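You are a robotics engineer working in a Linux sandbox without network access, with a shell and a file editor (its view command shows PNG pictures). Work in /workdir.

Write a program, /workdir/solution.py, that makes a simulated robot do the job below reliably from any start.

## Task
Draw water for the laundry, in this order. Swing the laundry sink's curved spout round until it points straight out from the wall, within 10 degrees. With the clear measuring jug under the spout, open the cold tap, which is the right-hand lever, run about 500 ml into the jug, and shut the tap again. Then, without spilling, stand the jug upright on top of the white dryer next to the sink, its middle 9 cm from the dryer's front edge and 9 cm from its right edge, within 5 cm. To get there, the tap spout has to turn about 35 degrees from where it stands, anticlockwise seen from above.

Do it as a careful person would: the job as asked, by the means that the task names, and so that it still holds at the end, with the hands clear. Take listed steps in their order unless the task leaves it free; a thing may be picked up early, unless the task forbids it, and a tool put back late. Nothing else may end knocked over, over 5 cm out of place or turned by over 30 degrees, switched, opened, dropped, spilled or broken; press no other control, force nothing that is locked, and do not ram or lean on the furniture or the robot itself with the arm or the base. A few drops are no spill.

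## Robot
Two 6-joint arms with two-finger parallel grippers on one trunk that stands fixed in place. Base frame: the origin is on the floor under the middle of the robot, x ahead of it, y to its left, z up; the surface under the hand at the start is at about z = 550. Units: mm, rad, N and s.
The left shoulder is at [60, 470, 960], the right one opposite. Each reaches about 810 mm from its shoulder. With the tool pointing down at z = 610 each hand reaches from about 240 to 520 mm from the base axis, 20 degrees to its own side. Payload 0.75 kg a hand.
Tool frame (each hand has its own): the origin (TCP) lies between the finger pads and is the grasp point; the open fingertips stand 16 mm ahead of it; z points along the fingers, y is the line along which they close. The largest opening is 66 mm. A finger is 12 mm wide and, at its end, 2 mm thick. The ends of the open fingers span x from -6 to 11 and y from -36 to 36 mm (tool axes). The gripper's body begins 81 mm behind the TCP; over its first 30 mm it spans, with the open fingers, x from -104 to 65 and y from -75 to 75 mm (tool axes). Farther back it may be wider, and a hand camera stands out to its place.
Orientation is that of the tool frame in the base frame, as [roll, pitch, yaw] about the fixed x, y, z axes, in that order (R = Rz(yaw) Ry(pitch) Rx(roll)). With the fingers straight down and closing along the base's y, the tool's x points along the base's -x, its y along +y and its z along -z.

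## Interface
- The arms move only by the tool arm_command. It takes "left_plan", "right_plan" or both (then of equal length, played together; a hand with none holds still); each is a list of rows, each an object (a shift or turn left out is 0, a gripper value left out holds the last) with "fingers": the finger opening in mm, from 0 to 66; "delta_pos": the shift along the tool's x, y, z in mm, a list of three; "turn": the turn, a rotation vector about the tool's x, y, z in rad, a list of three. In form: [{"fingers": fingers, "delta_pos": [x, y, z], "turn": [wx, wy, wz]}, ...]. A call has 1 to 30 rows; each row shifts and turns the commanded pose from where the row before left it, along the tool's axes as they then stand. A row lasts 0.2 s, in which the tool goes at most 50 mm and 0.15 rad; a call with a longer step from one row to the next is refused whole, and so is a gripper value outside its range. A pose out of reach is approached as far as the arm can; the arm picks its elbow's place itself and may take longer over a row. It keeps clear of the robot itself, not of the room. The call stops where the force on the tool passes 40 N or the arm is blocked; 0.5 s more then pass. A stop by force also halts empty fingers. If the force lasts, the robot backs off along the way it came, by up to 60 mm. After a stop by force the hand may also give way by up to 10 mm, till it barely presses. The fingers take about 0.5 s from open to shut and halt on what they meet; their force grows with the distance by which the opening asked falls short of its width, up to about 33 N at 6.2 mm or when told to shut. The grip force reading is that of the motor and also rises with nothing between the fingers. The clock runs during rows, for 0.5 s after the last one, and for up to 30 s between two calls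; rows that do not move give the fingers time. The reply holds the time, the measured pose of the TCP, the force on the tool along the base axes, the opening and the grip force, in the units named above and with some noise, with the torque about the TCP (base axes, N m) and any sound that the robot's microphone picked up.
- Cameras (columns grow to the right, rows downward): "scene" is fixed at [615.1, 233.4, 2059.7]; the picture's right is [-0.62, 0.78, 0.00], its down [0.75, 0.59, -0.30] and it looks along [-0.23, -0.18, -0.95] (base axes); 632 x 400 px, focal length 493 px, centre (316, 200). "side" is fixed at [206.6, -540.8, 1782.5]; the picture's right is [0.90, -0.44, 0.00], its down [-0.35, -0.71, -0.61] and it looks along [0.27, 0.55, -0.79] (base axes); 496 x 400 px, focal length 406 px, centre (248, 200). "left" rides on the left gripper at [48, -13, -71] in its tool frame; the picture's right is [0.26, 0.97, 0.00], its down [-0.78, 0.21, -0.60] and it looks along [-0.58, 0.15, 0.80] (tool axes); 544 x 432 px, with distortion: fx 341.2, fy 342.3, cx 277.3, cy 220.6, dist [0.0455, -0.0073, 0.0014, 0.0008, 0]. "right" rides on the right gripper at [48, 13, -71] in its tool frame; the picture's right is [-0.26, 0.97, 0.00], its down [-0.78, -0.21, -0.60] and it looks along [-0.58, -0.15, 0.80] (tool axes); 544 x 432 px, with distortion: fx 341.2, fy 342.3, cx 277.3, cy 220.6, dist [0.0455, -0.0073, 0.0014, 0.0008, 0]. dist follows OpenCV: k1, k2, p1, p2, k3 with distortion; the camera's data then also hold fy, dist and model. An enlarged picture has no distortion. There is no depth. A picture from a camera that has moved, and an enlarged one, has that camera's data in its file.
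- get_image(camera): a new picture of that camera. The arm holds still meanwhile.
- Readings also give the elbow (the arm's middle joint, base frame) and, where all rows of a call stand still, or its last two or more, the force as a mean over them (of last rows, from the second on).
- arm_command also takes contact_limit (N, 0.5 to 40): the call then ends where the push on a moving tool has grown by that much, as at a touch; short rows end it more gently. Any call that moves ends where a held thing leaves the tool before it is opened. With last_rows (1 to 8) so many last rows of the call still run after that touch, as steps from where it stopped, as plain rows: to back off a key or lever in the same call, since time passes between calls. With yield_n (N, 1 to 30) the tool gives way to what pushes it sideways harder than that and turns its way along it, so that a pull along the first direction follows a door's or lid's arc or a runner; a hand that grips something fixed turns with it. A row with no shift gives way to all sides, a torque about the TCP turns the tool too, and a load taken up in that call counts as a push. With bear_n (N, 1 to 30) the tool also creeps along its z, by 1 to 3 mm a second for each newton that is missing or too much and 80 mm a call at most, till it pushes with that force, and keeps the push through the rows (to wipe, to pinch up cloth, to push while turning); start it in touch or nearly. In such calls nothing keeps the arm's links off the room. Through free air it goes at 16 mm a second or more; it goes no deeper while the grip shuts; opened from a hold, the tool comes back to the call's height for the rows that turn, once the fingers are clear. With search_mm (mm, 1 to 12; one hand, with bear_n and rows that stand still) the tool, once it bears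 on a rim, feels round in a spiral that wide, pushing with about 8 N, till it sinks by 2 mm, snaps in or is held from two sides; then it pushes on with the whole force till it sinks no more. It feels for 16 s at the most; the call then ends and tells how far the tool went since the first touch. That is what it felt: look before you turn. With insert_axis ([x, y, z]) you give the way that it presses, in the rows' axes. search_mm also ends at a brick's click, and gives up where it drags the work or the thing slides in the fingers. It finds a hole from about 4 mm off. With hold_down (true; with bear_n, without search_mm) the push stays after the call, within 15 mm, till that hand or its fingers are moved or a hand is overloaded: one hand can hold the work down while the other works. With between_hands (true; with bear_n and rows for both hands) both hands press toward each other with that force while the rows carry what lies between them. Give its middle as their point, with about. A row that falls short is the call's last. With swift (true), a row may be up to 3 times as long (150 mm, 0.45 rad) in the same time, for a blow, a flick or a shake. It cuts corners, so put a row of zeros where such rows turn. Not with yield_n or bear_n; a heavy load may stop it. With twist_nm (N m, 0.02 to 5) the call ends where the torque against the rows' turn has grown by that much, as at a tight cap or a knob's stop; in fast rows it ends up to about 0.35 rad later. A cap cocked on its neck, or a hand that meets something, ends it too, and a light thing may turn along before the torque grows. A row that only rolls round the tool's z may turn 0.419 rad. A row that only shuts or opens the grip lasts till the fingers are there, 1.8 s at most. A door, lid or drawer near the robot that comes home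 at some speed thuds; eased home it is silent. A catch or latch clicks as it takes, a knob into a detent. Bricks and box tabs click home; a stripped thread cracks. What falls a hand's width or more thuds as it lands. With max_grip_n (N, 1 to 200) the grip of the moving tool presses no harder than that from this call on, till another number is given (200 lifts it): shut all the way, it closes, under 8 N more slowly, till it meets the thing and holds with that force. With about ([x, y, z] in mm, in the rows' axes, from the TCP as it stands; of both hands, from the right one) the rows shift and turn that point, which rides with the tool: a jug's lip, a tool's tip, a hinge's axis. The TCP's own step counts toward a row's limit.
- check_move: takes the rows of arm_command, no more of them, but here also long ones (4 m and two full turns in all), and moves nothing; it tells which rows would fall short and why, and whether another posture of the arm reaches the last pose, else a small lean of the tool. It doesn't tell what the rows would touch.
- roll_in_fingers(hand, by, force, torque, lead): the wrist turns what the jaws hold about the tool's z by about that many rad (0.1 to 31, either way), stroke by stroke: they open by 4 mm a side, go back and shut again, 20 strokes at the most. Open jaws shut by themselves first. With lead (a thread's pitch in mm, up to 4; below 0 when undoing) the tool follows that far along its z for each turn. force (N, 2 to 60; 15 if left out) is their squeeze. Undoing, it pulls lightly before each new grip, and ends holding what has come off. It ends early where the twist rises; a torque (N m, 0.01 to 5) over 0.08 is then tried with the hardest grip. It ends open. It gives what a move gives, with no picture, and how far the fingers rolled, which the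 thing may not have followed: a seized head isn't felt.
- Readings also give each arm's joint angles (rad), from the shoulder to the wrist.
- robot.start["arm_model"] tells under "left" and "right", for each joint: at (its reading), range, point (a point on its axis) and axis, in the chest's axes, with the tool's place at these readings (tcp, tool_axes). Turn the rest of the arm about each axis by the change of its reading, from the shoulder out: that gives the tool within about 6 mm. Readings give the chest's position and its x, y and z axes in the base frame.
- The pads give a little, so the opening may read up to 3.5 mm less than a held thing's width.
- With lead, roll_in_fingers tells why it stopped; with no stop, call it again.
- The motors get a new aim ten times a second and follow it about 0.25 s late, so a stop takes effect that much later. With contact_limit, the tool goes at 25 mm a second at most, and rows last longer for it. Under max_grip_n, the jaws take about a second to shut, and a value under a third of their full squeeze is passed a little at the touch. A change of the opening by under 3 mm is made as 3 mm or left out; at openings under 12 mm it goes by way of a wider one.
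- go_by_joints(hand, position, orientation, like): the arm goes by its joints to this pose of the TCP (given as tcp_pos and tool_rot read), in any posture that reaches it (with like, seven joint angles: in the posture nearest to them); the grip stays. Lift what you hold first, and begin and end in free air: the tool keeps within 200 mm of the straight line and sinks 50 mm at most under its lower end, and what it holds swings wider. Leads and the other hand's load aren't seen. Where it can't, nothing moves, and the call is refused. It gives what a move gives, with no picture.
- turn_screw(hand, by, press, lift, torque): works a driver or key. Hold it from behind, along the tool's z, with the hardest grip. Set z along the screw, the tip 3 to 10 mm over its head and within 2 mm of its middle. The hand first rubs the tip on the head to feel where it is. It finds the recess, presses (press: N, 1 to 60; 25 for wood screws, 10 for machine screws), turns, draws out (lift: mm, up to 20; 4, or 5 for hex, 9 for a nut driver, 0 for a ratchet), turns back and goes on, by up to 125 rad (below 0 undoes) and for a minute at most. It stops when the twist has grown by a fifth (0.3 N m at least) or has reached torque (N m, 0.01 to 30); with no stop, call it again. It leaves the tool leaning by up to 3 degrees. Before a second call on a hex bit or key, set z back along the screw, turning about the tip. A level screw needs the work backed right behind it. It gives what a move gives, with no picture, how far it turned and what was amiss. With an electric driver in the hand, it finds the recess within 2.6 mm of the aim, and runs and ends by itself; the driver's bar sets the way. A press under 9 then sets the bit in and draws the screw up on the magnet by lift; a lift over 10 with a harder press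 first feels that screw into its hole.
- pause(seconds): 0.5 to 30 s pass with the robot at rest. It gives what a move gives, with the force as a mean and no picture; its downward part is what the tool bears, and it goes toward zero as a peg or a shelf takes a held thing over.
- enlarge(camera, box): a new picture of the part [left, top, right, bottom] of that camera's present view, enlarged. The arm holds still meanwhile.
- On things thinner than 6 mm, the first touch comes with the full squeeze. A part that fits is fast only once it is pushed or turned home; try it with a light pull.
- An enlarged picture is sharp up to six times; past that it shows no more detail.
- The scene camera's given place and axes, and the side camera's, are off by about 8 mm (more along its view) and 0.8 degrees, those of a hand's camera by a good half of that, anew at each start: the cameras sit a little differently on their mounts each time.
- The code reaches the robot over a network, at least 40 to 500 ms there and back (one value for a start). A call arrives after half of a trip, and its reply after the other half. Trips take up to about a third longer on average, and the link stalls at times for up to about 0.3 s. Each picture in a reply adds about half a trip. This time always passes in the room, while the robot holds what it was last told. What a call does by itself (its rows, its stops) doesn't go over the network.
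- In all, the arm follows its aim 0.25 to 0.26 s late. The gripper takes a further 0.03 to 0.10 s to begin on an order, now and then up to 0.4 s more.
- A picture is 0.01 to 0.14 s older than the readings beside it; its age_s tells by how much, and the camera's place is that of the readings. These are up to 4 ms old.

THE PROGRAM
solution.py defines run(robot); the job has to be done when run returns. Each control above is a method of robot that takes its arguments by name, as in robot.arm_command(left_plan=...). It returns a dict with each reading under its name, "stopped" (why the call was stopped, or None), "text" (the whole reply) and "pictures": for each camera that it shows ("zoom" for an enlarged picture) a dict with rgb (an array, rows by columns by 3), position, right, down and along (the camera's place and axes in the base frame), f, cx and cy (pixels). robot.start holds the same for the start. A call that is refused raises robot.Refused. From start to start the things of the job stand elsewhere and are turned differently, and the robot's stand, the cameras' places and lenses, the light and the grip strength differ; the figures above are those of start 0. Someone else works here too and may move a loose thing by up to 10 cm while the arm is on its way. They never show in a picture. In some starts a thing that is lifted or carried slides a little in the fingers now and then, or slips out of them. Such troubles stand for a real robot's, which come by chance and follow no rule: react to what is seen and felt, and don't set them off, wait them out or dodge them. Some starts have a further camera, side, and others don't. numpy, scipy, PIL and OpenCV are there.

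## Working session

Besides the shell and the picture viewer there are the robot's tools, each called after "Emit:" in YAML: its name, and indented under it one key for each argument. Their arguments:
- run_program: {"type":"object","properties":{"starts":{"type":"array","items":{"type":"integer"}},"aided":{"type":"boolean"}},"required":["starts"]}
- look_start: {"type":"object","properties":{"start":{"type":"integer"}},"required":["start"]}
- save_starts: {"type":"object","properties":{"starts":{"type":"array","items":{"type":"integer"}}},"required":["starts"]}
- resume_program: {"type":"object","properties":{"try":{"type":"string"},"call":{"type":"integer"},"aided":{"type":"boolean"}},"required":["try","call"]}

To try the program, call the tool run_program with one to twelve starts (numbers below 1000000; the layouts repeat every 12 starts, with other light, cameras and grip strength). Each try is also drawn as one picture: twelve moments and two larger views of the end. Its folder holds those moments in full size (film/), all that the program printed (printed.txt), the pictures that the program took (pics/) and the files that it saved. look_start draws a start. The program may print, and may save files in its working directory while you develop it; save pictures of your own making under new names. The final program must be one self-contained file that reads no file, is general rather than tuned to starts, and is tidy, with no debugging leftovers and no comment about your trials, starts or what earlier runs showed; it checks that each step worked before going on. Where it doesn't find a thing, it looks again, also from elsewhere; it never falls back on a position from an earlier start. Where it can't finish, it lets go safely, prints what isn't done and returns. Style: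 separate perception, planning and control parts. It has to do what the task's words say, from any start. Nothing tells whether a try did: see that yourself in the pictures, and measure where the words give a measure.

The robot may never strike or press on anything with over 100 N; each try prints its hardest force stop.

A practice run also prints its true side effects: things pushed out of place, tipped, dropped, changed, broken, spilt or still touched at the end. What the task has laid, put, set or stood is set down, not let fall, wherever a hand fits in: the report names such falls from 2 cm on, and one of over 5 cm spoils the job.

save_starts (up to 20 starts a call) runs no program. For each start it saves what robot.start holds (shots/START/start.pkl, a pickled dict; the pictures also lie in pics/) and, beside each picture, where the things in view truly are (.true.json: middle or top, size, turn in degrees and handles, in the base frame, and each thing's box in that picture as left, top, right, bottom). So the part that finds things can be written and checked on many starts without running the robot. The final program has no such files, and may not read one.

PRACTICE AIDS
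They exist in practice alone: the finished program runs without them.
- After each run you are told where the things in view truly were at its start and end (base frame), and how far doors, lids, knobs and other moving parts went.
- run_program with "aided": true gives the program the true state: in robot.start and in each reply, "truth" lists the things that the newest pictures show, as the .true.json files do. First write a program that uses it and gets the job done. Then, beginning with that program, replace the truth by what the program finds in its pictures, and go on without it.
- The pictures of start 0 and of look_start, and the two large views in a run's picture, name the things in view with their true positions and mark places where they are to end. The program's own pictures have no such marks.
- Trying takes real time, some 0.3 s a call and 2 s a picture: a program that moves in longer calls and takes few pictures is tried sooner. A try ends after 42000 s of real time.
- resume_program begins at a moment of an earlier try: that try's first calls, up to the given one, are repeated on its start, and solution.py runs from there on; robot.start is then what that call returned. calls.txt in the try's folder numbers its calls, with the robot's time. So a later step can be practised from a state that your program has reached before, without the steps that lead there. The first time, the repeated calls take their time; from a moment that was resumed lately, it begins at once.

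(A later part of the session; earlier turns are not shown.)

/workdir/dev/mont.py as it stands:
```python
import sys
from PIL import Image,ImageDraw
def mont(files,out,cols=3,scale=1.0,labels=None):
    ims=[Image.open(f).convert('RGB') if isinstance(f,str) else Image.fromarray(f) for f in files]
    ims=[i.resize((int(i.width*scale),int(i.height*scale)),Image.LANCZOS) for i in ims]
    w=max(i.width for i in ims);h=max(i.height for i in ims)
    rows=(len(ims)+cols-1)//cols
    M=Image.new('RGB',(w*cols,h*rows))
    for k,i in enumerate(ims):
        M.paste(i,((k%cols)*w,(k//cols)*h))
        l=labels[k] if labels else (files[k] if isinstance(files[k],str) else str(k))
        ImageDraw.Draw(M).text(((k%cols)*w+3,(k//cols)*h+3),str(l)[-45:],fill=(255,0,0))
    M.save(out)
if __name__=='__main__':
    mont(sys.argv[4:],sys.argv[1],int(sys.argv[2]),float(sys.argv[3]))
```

View /workdir/dev/m_scene.png

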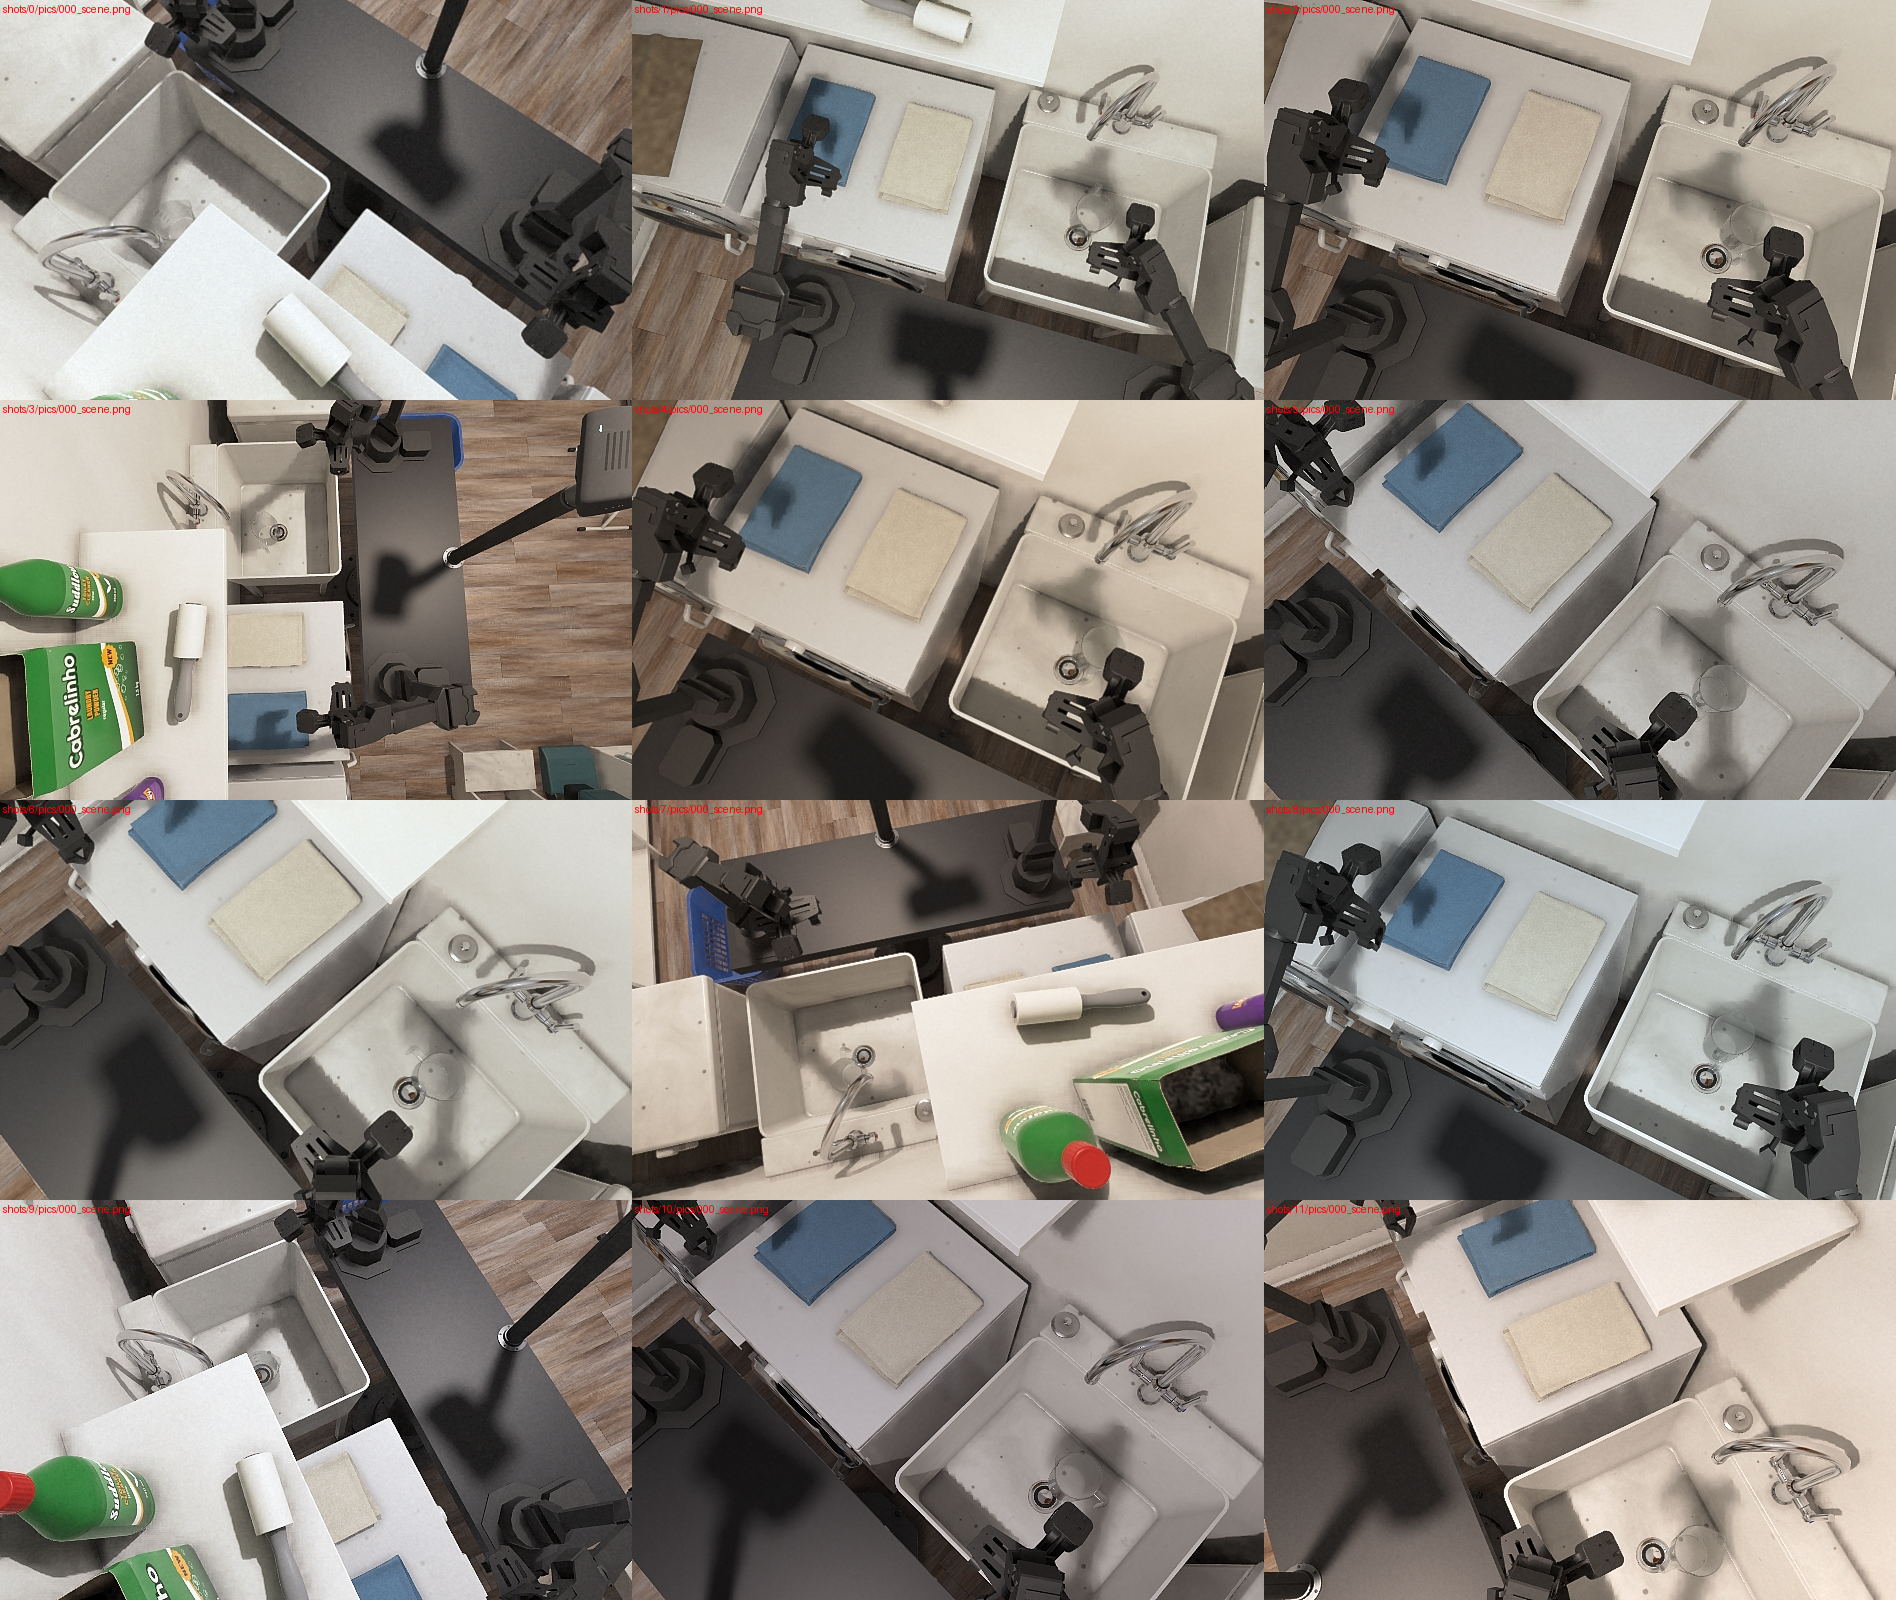

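View /workdir/dev/m_right.png

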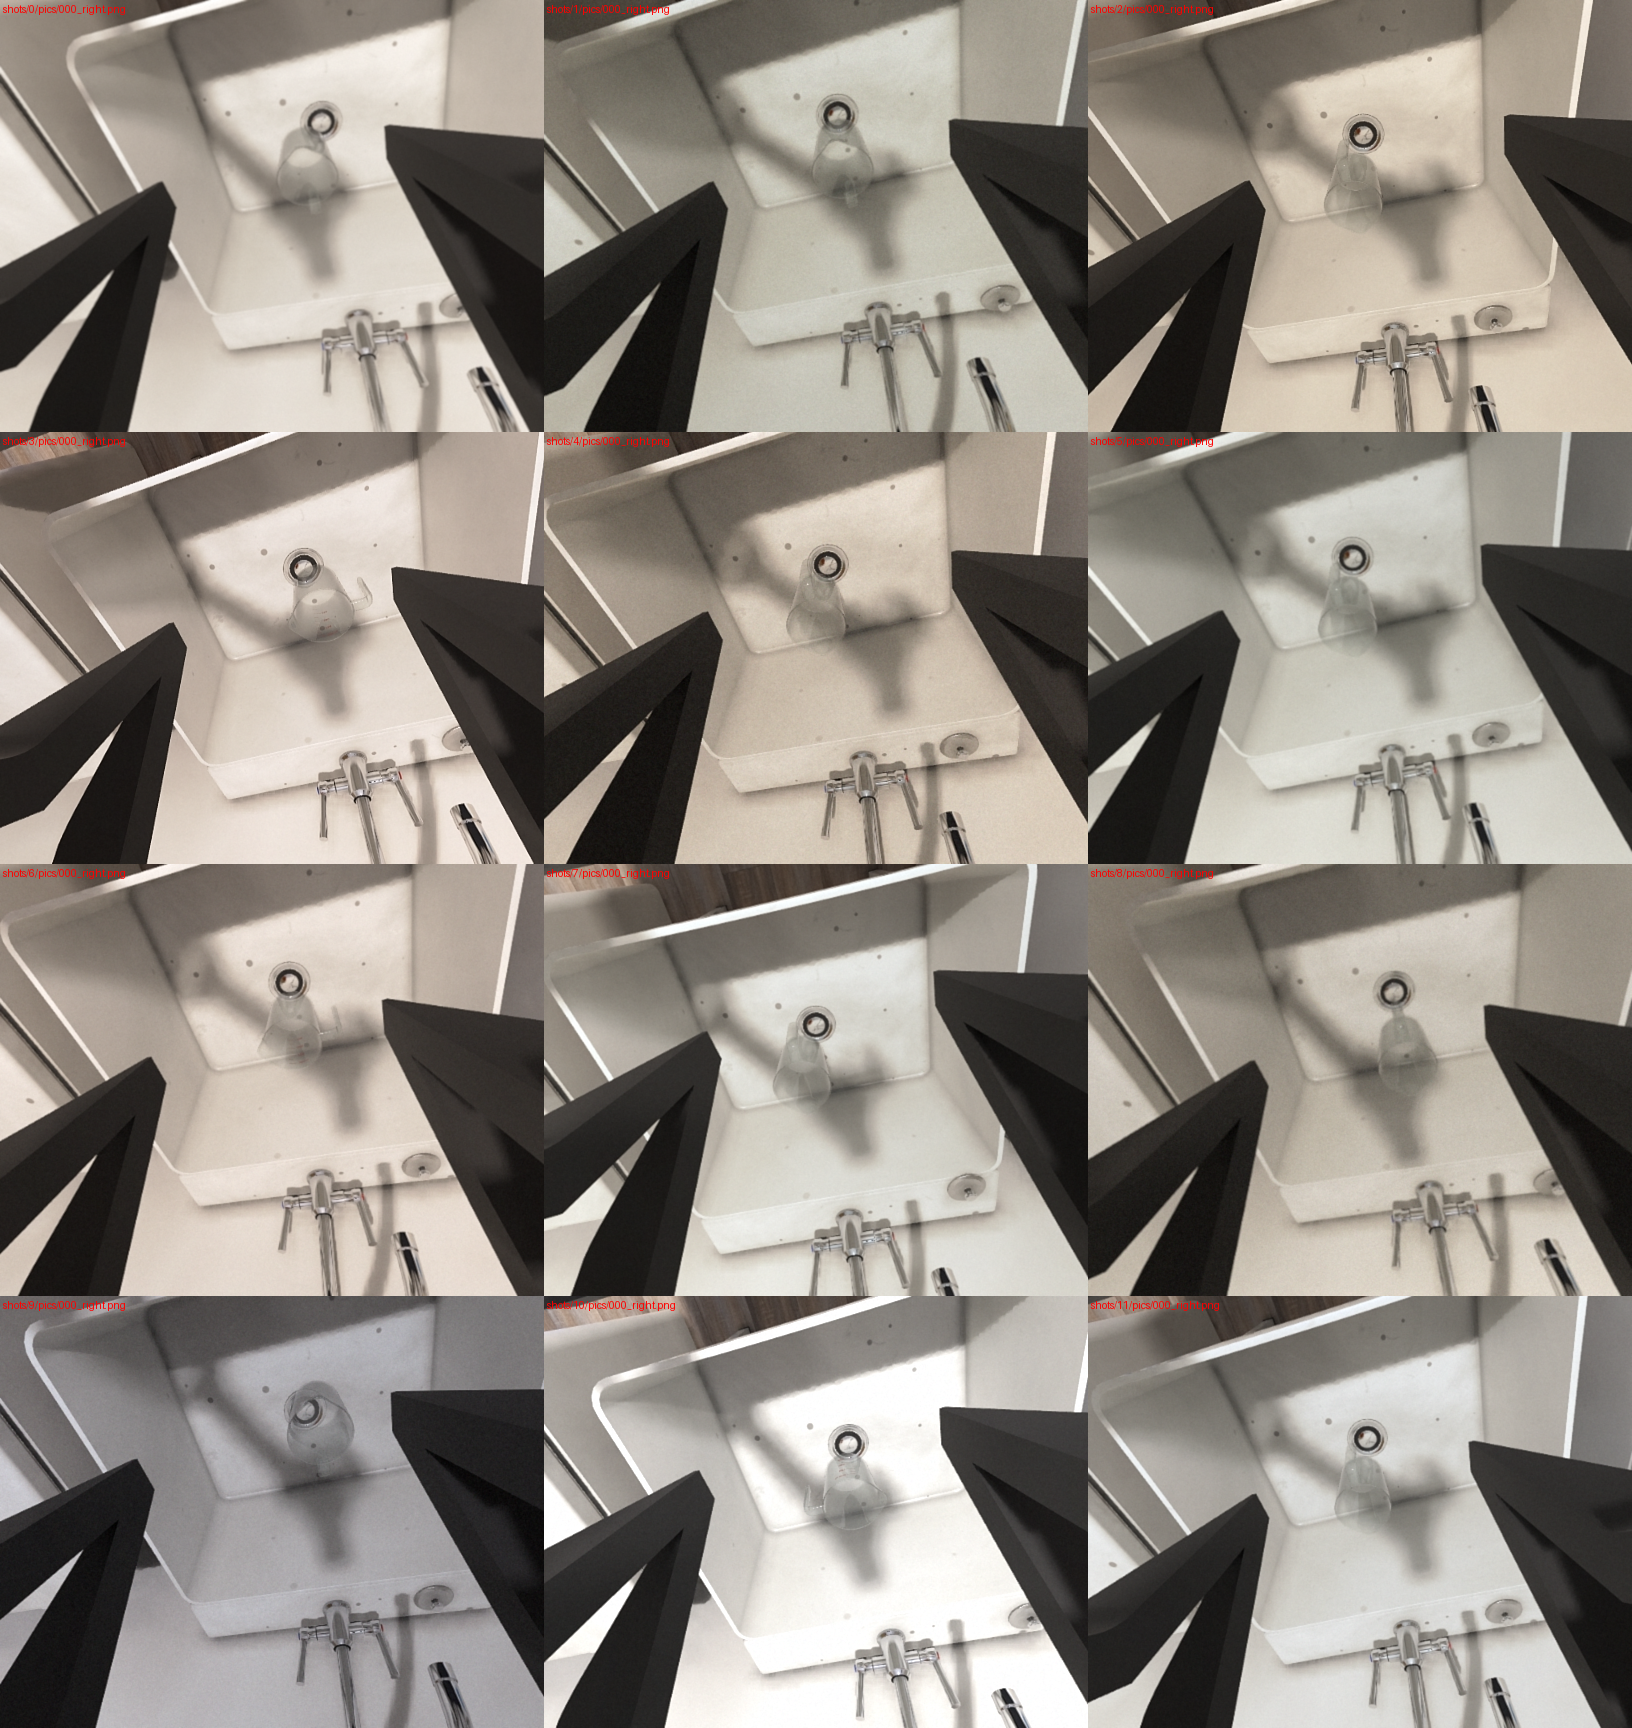

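View /workdir/dev/m_side.png

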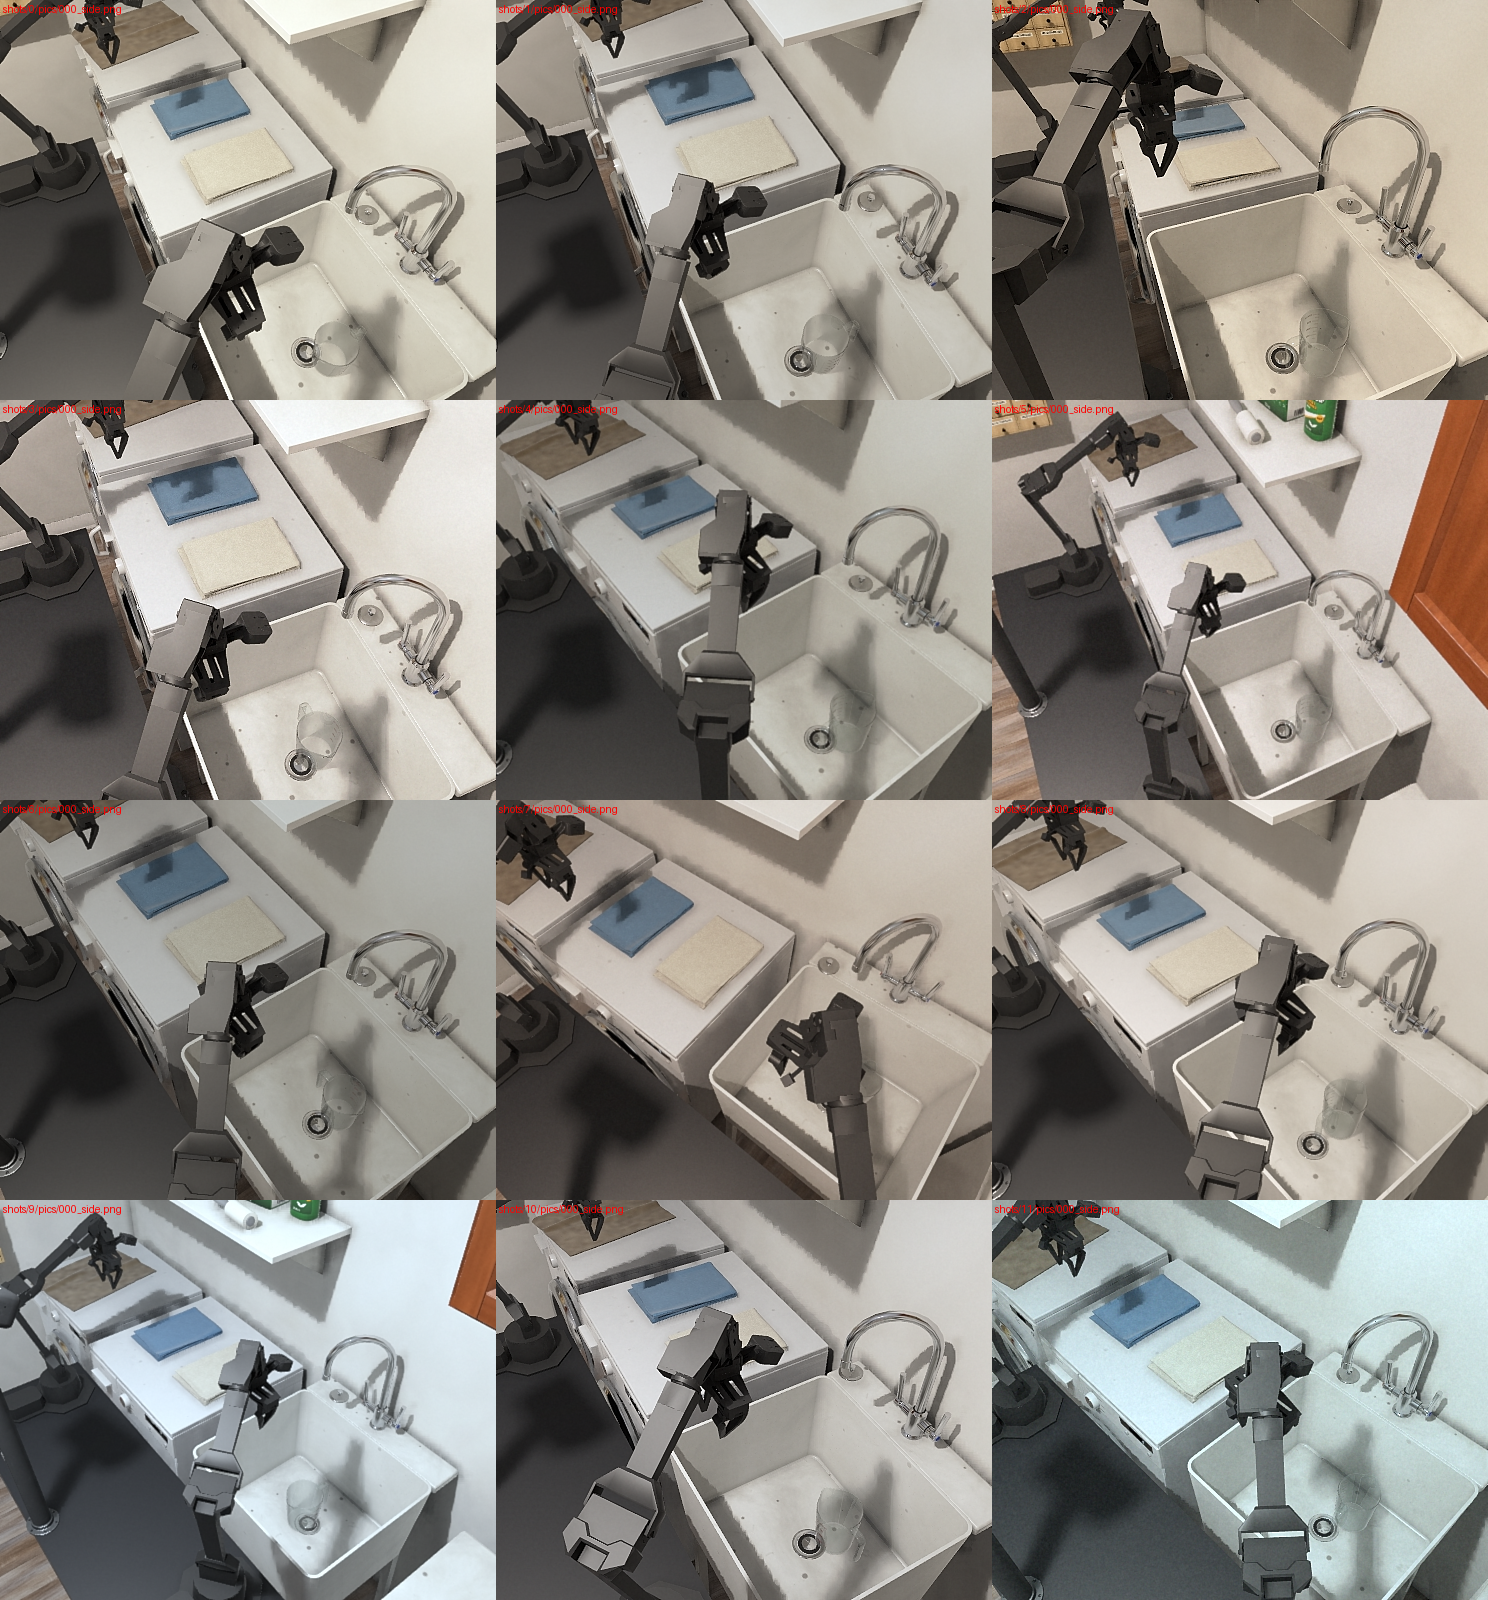

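```bash
cd /workdir; cat > solution.py <<'E'
import numpy as np, os, sys
def proj(p,X):
    d=np.array(X,float)-p['position']; z=d@p['along']
    return np.array([p['cx']+p['f']*(d@p['right'])/z,p['cy']+p['f']*(d@p['down'])/z]),z
def zoom(robot,cam,X,size):
    p=robot.start['pictures'][cam]
    c,z=proj(p,X); h=size*p['f']/z/2
    H,W=p['rgb'].shape[:2]
    box=[int(max(0,c[0]-h)),int(max(0,c[1]-h)),int(min(W,c[0]+h)),int(min(H,c[1]+h))]
    r=robot.enlarge(camera=cam,box=box)
    print(box,r['text'],{k:(v if k!='rgb' else v.shape) for k,v in r['pictures']['zoom'].items()})
def run(robot):
    print(os.getcwd(),os.listdir('.'),os.path.exists('/workdir/dev'),sys.version, os.cpu_count())
    print([a for a in dir(robot) if not a.startswith('_')])
    print(robot.start.get('truth'))
    zoom(robot,'side',[797,-270,950],260)
    zoom(robot,'side',[595,-309,622],260)
    zoom(robot,'scene',[797,-270,950],260)
    zoom(robot,'right',[797,-270,950],220)
    zoom(robot,'right',[595,-309,622],260)
    r=robot.arm_command(right_plan=[{"delta_pos":[0,0,-10]}])
    print(r['text'],list(r['pictures']),list(r))
    r=robot.check_move(right_plan=[{"delta_pos":[-500,0,300]}])
    print(r)
E
```

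```text
(no output)
```

Emit:
run_program:
  starts: [2]
  aided: true

```text
start 2: the program ran to its end; ended at 3 s after 7 calls; force stops 0; side effects: none; picture: runs/002_start2/film.png
truly, at the start (base frame, mm): tap spout middle [733.0, -225.0, 1130.0], turned to -35.0 degrees (shut 0.0, open 60.0); measuring jug middle [595.0, -309.0, 622.0], turned 180.0 degrees; tumble dryer top top [535.0, 410.0, 850.0], turned -90.0 degrees; hand towel middle [552.0, 549.0, 861.0], its own corners [[401.0, 650.0, 853.0], [399.0, 643.0, 859.0], [396.0, 635.0, 864.0], [415.0, 649.0, 870.0]], 26% lying open; tumble dryer program dial middle [236.0, 415.0, 776.0], turned to 0.0 degrees (shut 0.0, open 315.0); tumble dryer water tank middle [318.0, 598.0, 768.0], slid to 0.0 (shut 0.0, open 200.0)
truly, at the end (base frame, mm): tap spout middle [733.0, -225.0, 1130.0], turned to -35.0 degrees (shut 0.0, open 60.0); measuring jug middle [595.0, -309.0, 622.0], turned 180.0 degrees; tumble dryer top top [535.0, 410.0, 850.0], turned -90.0 degrees; hand towel middle [552.0, 549.0, 861.0], its own corners [[401.0, 650.0, 853.0], [399.0, 643.0, 859.0], [396.0, 635.0, 864.0], [415.0, 649.0, 870.0]], 26% lying open; tumble dryer program dial middle [236.0, 415.0, 776.0], turned to 0.0 degrees (shut 0.0, open 315.0); tumble dryer water tank middle [318.0, 598.0, 768.0], slid to 0.0 (shut 0.0, open 200.0)
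truly, parts that move: tap spout turns from 0 (shut) to 60 (open) degrees: -35 at the start, -35 to -35 on the way, -35 at the end; tumble dryer program dial turns from 0 (shut) to 315 (open) degrees: 0 at the start, 0 to 0 on the way, 0 at the end; tumble dryer water tank slides from 0 (shut) to 200 (open) mm: 0 at the start, 0 to 0 on the way, 0 at the end
2.1, 469.9, 1265.0]
right_tcp_pos: [284.3, -210.5, 1211.1]
right_tool_rot: [-3.14, -0.002, -3.142]
right_wrist_force: [-11.3, -14.0, -19.4]
right_ft_torque: [0.26, -0.12, 0.09]
right_gripper_width: 66.0
right_finger_force: 0.1
right_joint angles: [0.859, 0.098, 0.0, 0.918, 0.0, 2.128, 0.857]
right_elbow: [118.1, -403.0, 1253.1]
right joints allow a turn about the tool's z of: [2.094, -3.84]
chest position: [-0.1, 0.1, 960.1]
chest axes: [[1.0, 0.0, 0.0], [0.0, 1.0, 0.0], [0.0, 0.0, 1.0]] [] ['stopped', 'text', 'clock', 'left_tcp_pos', 'left_tool_rot', 'left_wrist_force', 'left_ft_torque', 'left_gripper_width', 'left_finger_force', 'left_joint angles', 'left_elbow', 'right_tcp_pos', 'right_tool_rot', 'right_wrist_force', 'right_ft_torque', 'right_gripper_width', 'right_finger_force', 'right_joint angles', 'right_elbow', "right joints allow a turn about the tool's z of", 'chest position', 'chest axes', 'truth', 'pictures']
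{'stopped': None, 'text': 'right hand would fall short: row 1 (row 1: the arm is stretched; short by 328.0 mm and 0.0 rad; no clear posture reaches the last pose from here)', 'right hand would fall short': 'row 1 (row 1: the arm is stretched; short by 328.0 mm and 0.0 rad; no clear posture reaches the last pose from here)', 'truth': [{'name': 'tap spout', 'centre': [733.0, -225.0, 1130.0], 'handles': [[641.0, -161.0, 1093.0]], 'moves': 'turns', 'axis': [0.0, 0.0, 1.0], 'pivot': [797.0, -270.0, 950.0], 'now': -35.0, 'shut_open': [0.0, 60.0]}, {'name': 'measuring jug', 'centre': [595.0, -309.0, 622.0], 'size': [173.0, 120.0, 145.0], 'yaw': 180.0, 'tilt': 0, 'foot_top_z': [550.0, 695.0], 'handles': [[515.0, -309.0, 630.0]]}, {'name': 'tumble dryer top', 'top': [535.0, 410.0, 850.0], 'size': [580.0, 550.0], 'yaw': -90.0}, {'name': 'hand towel', 'centre': [552.0, 549.0, 861.0], 'corners': [[696.0, 450.0, 860.0], [703.0, 647.0, 864.0], [401.0, 650.0, 853.0], [404.0, 449.0, 853.0]], 'top_z': 883.0, 'own_corners': [[401.0, 650.0, 853.0], [399.0, 643.0, 859.0], [396.0, 635.0, 864.0], [415.0, 649.0, 870.0]], 'lies_open': 0.26}, {'name': 'tumble dryer program dial', 'centre': [236.0, 415.0, 776.0], 'handles': [[234.0, 415.0, 776.0]], 'moves': 'turns', 'axis': [1.0, 0.0, 0.0], 'pivot': [246.0, 415.0, 776.0], 'now': 0.0, 'shut_open': [0.0, 315.0]}, {'name': 'tumble dryer water tank', 'centre': [318.0, 598.0, 768.0], 'handles': [[222.0, 600.0, 751.0]], 'moves': 'slides', 'axis': [-1.0, 0.0, 0.0], 'now': 0.0, 'shut_open': [0.0, 200.0]}], 'pictures': {}}
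```

```bash
cd /workdir; ls -R runs/002_start2 | head -50; head -c 3500 runs/002_start2/printed.txt | cut -c1-600; cat runs/002_start2/calls.txt; python3 dev/mont.py dev/m.png 3 1 runs/002_start2/pics/*zoom*.png
```

```text
runs/002_start2:
calls.txt
film
film.png
pics
printed.txt
solution.py

runs/002_start2/film:
00_0s.png
01_0s.png
02_0s.png
03_0s.png
04_0s.png
05_0s.png
06_3s.png
07_3s.png
08_3s.png
09_3s.png
10_3s.png
11_3s.png

runs/002_start2/pics:
000_left.json
000_left.png
000_right.json
000_right.png
000_scene.json
000_scene.png
000_side.json
000_side.png
001_zoom.json
001_zoom.png
002_zoom.json
002_zoom.png
003_zoom.json
003_zoom.png
004_zoom.json
004_zoom.png
005_zoom.json
005_zoom.png
/workdir/runs/002_start2 ['.link', 'solution.py', 'printed.txt', 'pics'] True 3.13.15 (main, Aug  5 2026, 12:25:43) [GCC 15.3.0] 2
['Refused', 'start']
[{'name': 'tap spout', 'centre': [733.0, -225.0, 1130.0], 'handles': [[641.0, -161.0, 1093.0]], 'moves': 'turns', 'axis': [0.0, 0.0, 1.0], 'pivot': [797.0, -270.0, 950.0], 'now': -35.0, 'shut_open': [0.0, 60.0]}, {'name': 'measuring jug', 'centre': [595.0, -309.0, 622.0], 'size': [173.0, 120.0, 145.0], 'yaw': 180.0, 'tilt': 0, 'foot_top_z': [550.0, 695.0], 'handles': [[515.0, -309.0, 630.0]]}, {'name': 'tumble dryer top', 'top': [535.0, 410.0, 850.0], 'size': [580.0, 550.0], 'yaw': -90.0}, {'name': 'hand towel', 'centre': [552.0, 549.0, 861.0], 'corners': [[696.0, 450.0, 860.0], [703.0, 647.0,
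[353, 169, 469, 286] 3.42 times; it has an f, cx and cy of its own {'position': array([ 223.7, -748.1, 1527.7]), 'right': array([ 0.9341, -0.357 ,  0.    ]), 'down': array([-0.2171, -0.5681, -0.7938]), 'along': array([ 0.2834,  0.7415, -0.6082]), 'f': 1331.5, 'cx': -309.3, 'cy': 106.0, 'age_s': 0.024, 'rgb': (400, 496, 3)}
[271, 302, 374, 400] 4.08 times; it has an f, cx and cy of its own {'position': array([ 223.7, -748.1, 1527.7]), 'right': array([ 0.9341, -0.357 ,  0.    ]), 'down': array([-0.2171, -0.5681, -0.7938]), 'along': array([ 0.2834,  0.7415, -0.6082]), 'f': 1589.7, 'cx': -56.1, 'cy': -416.3, 'age_s': 0.042, 'rgb': (400, 496, 3)}
[468, 60, 580, 173] 3.54 times; it has an f, cx and cy of its own {'position': array([ 142.2,   13.6, 2014.4]), 'right': array([ 0.3266, -0.9452,  0.    ]), 'down': array([-0.9039, -0.3124, -0.2921]), 'along': array([ 0.2761,  0.0954, -0.9564]), 'f': 1791.9, 'cx': -420.3, 'cy': 495.6, 'age_s': 0.036, 'rgb': (400, 632, 3)}
[255, 306, 383, 432] 3.55 times; it has an f, cx and cy of its own {'position': array([ 239.3, -195.2, 1271.8]), 'right': array([ 0.2559,  0.9667, -0.0077]), 'down': array([ 0.7791, -0.2015,  0.5936]), 'along': array([ 0.5723, -0.1579, -0.8047]), 'f': 1211.9, 'cx': 125.3, 'cy': -299.8, 'age_s': 0.03, 'rgb': (435, 544, 3)}
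[211, 121, 330, 240] 3.68 times; it has an f, cx and cy of its own {'position': array([ 239.3, -195.2, 1271.8]), 'right': array([ 0.2558,  0.9667, -0.0076]), 'down': array([ 0.779 , -0.2015,  0.5937]), 'along': array([ 0.5723, -0.1579, -0.8047]), 'f': 1254.6, 'cx': 296.8, 'cy': 364.1, 'age_s': 0.025, 'rgb': (435, 544, 3)}
clock: 2.5
left_tcp_pos: [300.5, 469.8, 1195.7]
left_tool_rot: [3.14, -0.009, -3.14]
left_wrist_force: [-3.5, 1.3, -4.1]
left_ft_torque: [-0.1, -0.32, -0.06]
left_gripper_width: 66.0
left_finger_force: 0.1
left_joint angles: [0.003, -0.286, 0.0, 1.405, -0.003, 2.032, 0.002]
left_elbow: [32.1, 469.9, 1265.0]
right_tcp_pos: [284.3, -210.5, 1211.1]
right_tool_rot: [-3.14, -0.002, -3.142]
right_wrist_force: [-11.3, -14.0, -19.4]
right_ft_torque: [0.26, -0.12, 0.09]
right_gripper_width: 66.0
right_finger_force: 0
1 0.1 s enlarge
2 0.5 s enlarge
3 0.8 s enlarge
4 1.1 s enlarge
5 1.4 s enlarge
6 2.5 s arm_command
7 2.7 s check_move
```

View /workdir/dev/m.png

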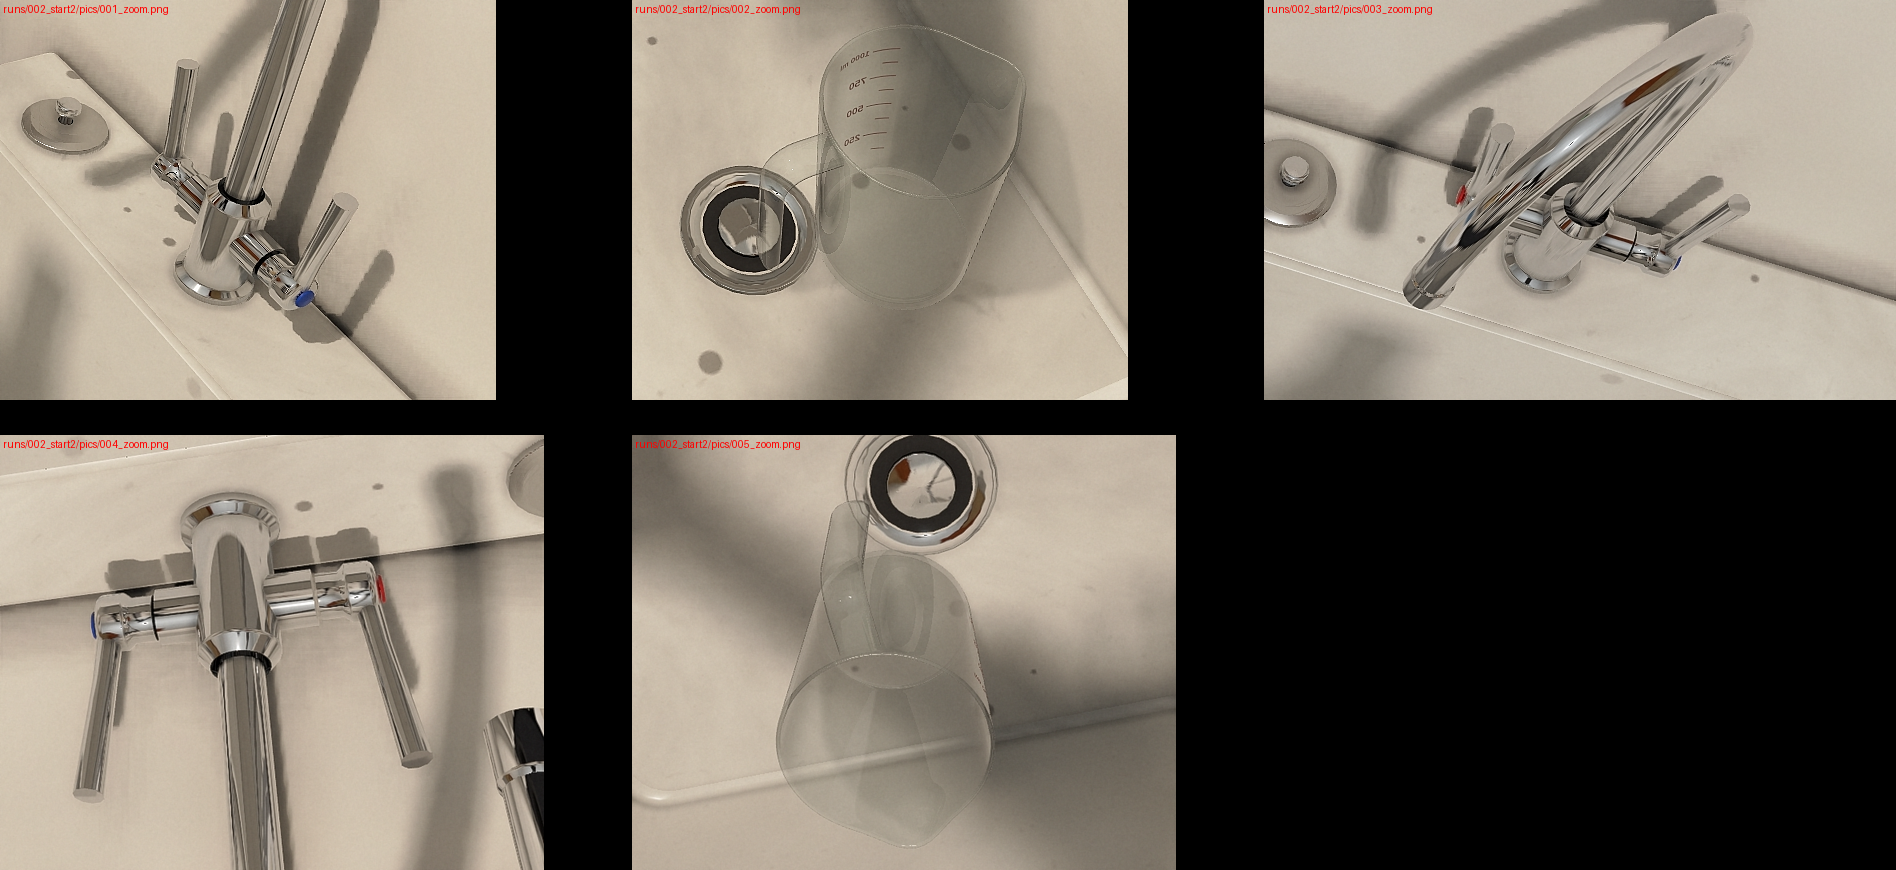

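```bash
cd /workdir; cat > dev/cam.py <<'E'
import json, numpy as np, cv2
from PIL import Image
from scipy.spatial.transform import Rotation as Rot
def load(path):
    p=json.load(open(path.replace('.png','.json')))
    for k in ('position','right','down','along'): p[k]=np.array(p[k],float)
    p['rgb']=np.array(Image.open(path).convert('RGB'))
    return p
def Rm(p): 
    M=np.stack([p['right'],p['down'],p['along']],1); u,_,vt=np.linalg.svd(M); return u@vt
def proj(p,X):
    d=(np.atleast_2d(X)-p['position'])@Rm(p)
    x=d[:,0]/d[:,2];y=d[:,1]/d[:,2]
    if 'dist' in p:
        k1,k2,p1,p2,k3=p['dist'];r2=x*x+y*y;k=1+k1*r2+k2*r2*r2
        x,y=x*k+2*p1*x*y+p2*(r2+2*x*x),y*k+p1*(r2+2*y*y)+2*p2*x*y
    return np.stack([p['cx']+p['f']*x,p['cy']+p.get('fy',p['f'])*y],1)
def ray(p,uv):
    x=(uv[0]-p['cx'])/p['f'];y=(uv[1]-p['cy'])/p.get('fy',p['f'])
    if 'dist' in p:
        x,y=cv2.undistortPoints(np.array([[[x,y]]]),np.eye(3),np.array(p['dist'],float))[0,0]
    d=Rm(p)@[x,y,1];return d/np.linalg.norm(d)
def onz(p,uv,z):
    d=ray(p,uv);return p['position']+d*(z-p['position'][2])/d[2]
def aim(p,X,uv):
    a=ray(p,uv);b=np.array(X)-p['position'];b/=np.linalg.norm(b)
    R=Rot.from_rotvec(np.cross(a,b)).as_matrix();q=dict(p)
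    for k in ('right','down','along'):q[k]=R@p[k]
    print('aim deg',np.degrees(np.linalg.norm(np.cross(a,b))).round(2))
    return q
def tri(obs):
    A=np.zeros((3,3));b=np.zeros(3)
    for p,uv in obs:
        d=ray(p,uv);M=np.eye(3)-np.outer(d,d);A+=M;b+=M@p['position']
    X=np.linalg.solve(A,b)
    return X.round(1),[np.round(proj(p,X)[0]-uv,1).tolist() for p,uv in obs]
E
cat > dev/t1.py <<'E'
import sys; sys.path.insert(0,'dev')
from cam import *
d='runs/002_start2/pics/'
P=[797,-270,950]
a=aim(load(d+'001_zoom.png'),P,(241,193));b=aim(load(d+'003_zoom.png'),P,(323,212));c=aim(load(d+'004_zoom.png'),P,(241,228))
print('blue',tri([(a,(304,298)),(b,(413,263)),(c,(93,191))]))
print('coldtip',tri([(a,(343,201)),(b,(475,205)),(c,(89,360))]))
print('hottip',tri([(a,(187,64)),(b,(238,133)),(c,(416,323))]))
print('red',tri([(b,(198,195)),(c,(381,153))]))
print('flange',tri([(a,(213,272)),(b,(278,258)),(c,(230,88))]))
print('outlet',onz(b,(162,292),1070),onz(b,(162,292),1090))
a=load(d+'000_side.png');b=load(d+'000_scene.png');c=load(d+'000_right.png')
for n,p in (('side',a),('scene',b),('right',c)):
    Image.fromarray(p['rgb']).resize((p['rgb'].shape[1]*2,p['rgb'].shape[0]*2),Image.LANCZOS).save(f'dev/{n}2.png')
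E
python3 dev/t1.py; python3 dev/mont.py dev/m.png 2 1 dev/side2.png dev/scene2.png
```

```text
aim deg 0.48
aim deg 0.36
aim deg 1.46
blue (array([ 795.8, -342.7,  921.6]), [[1.2, 1.4], [0.6, 2.4], [3.9, 2.3]])
coldtip (array([ 795.9, -343.5, 1005.1]), [[3.7, -0.4], [-0.6, 4.1], [3.9, 1.2]])
hottip (array([ 799.4, -194.4, 1003.3]), [[2.1, -1.1], [0.9, 2.0], [2.7, -1.6]])
red (array([ 801.7, -196.4,  917.6]), [[0.3, -0.0], [0.3, -0.2]])
flange (array([ 798.6, -268.3,  872.3]), [[-0.4, 3.3], [-0.9, 1.4], [2.8, 5.3]])
outlet [ 643.35248351 -161.93641573 1070.        ] [ 632.73934324 -158.21899905 1090.        ]
```

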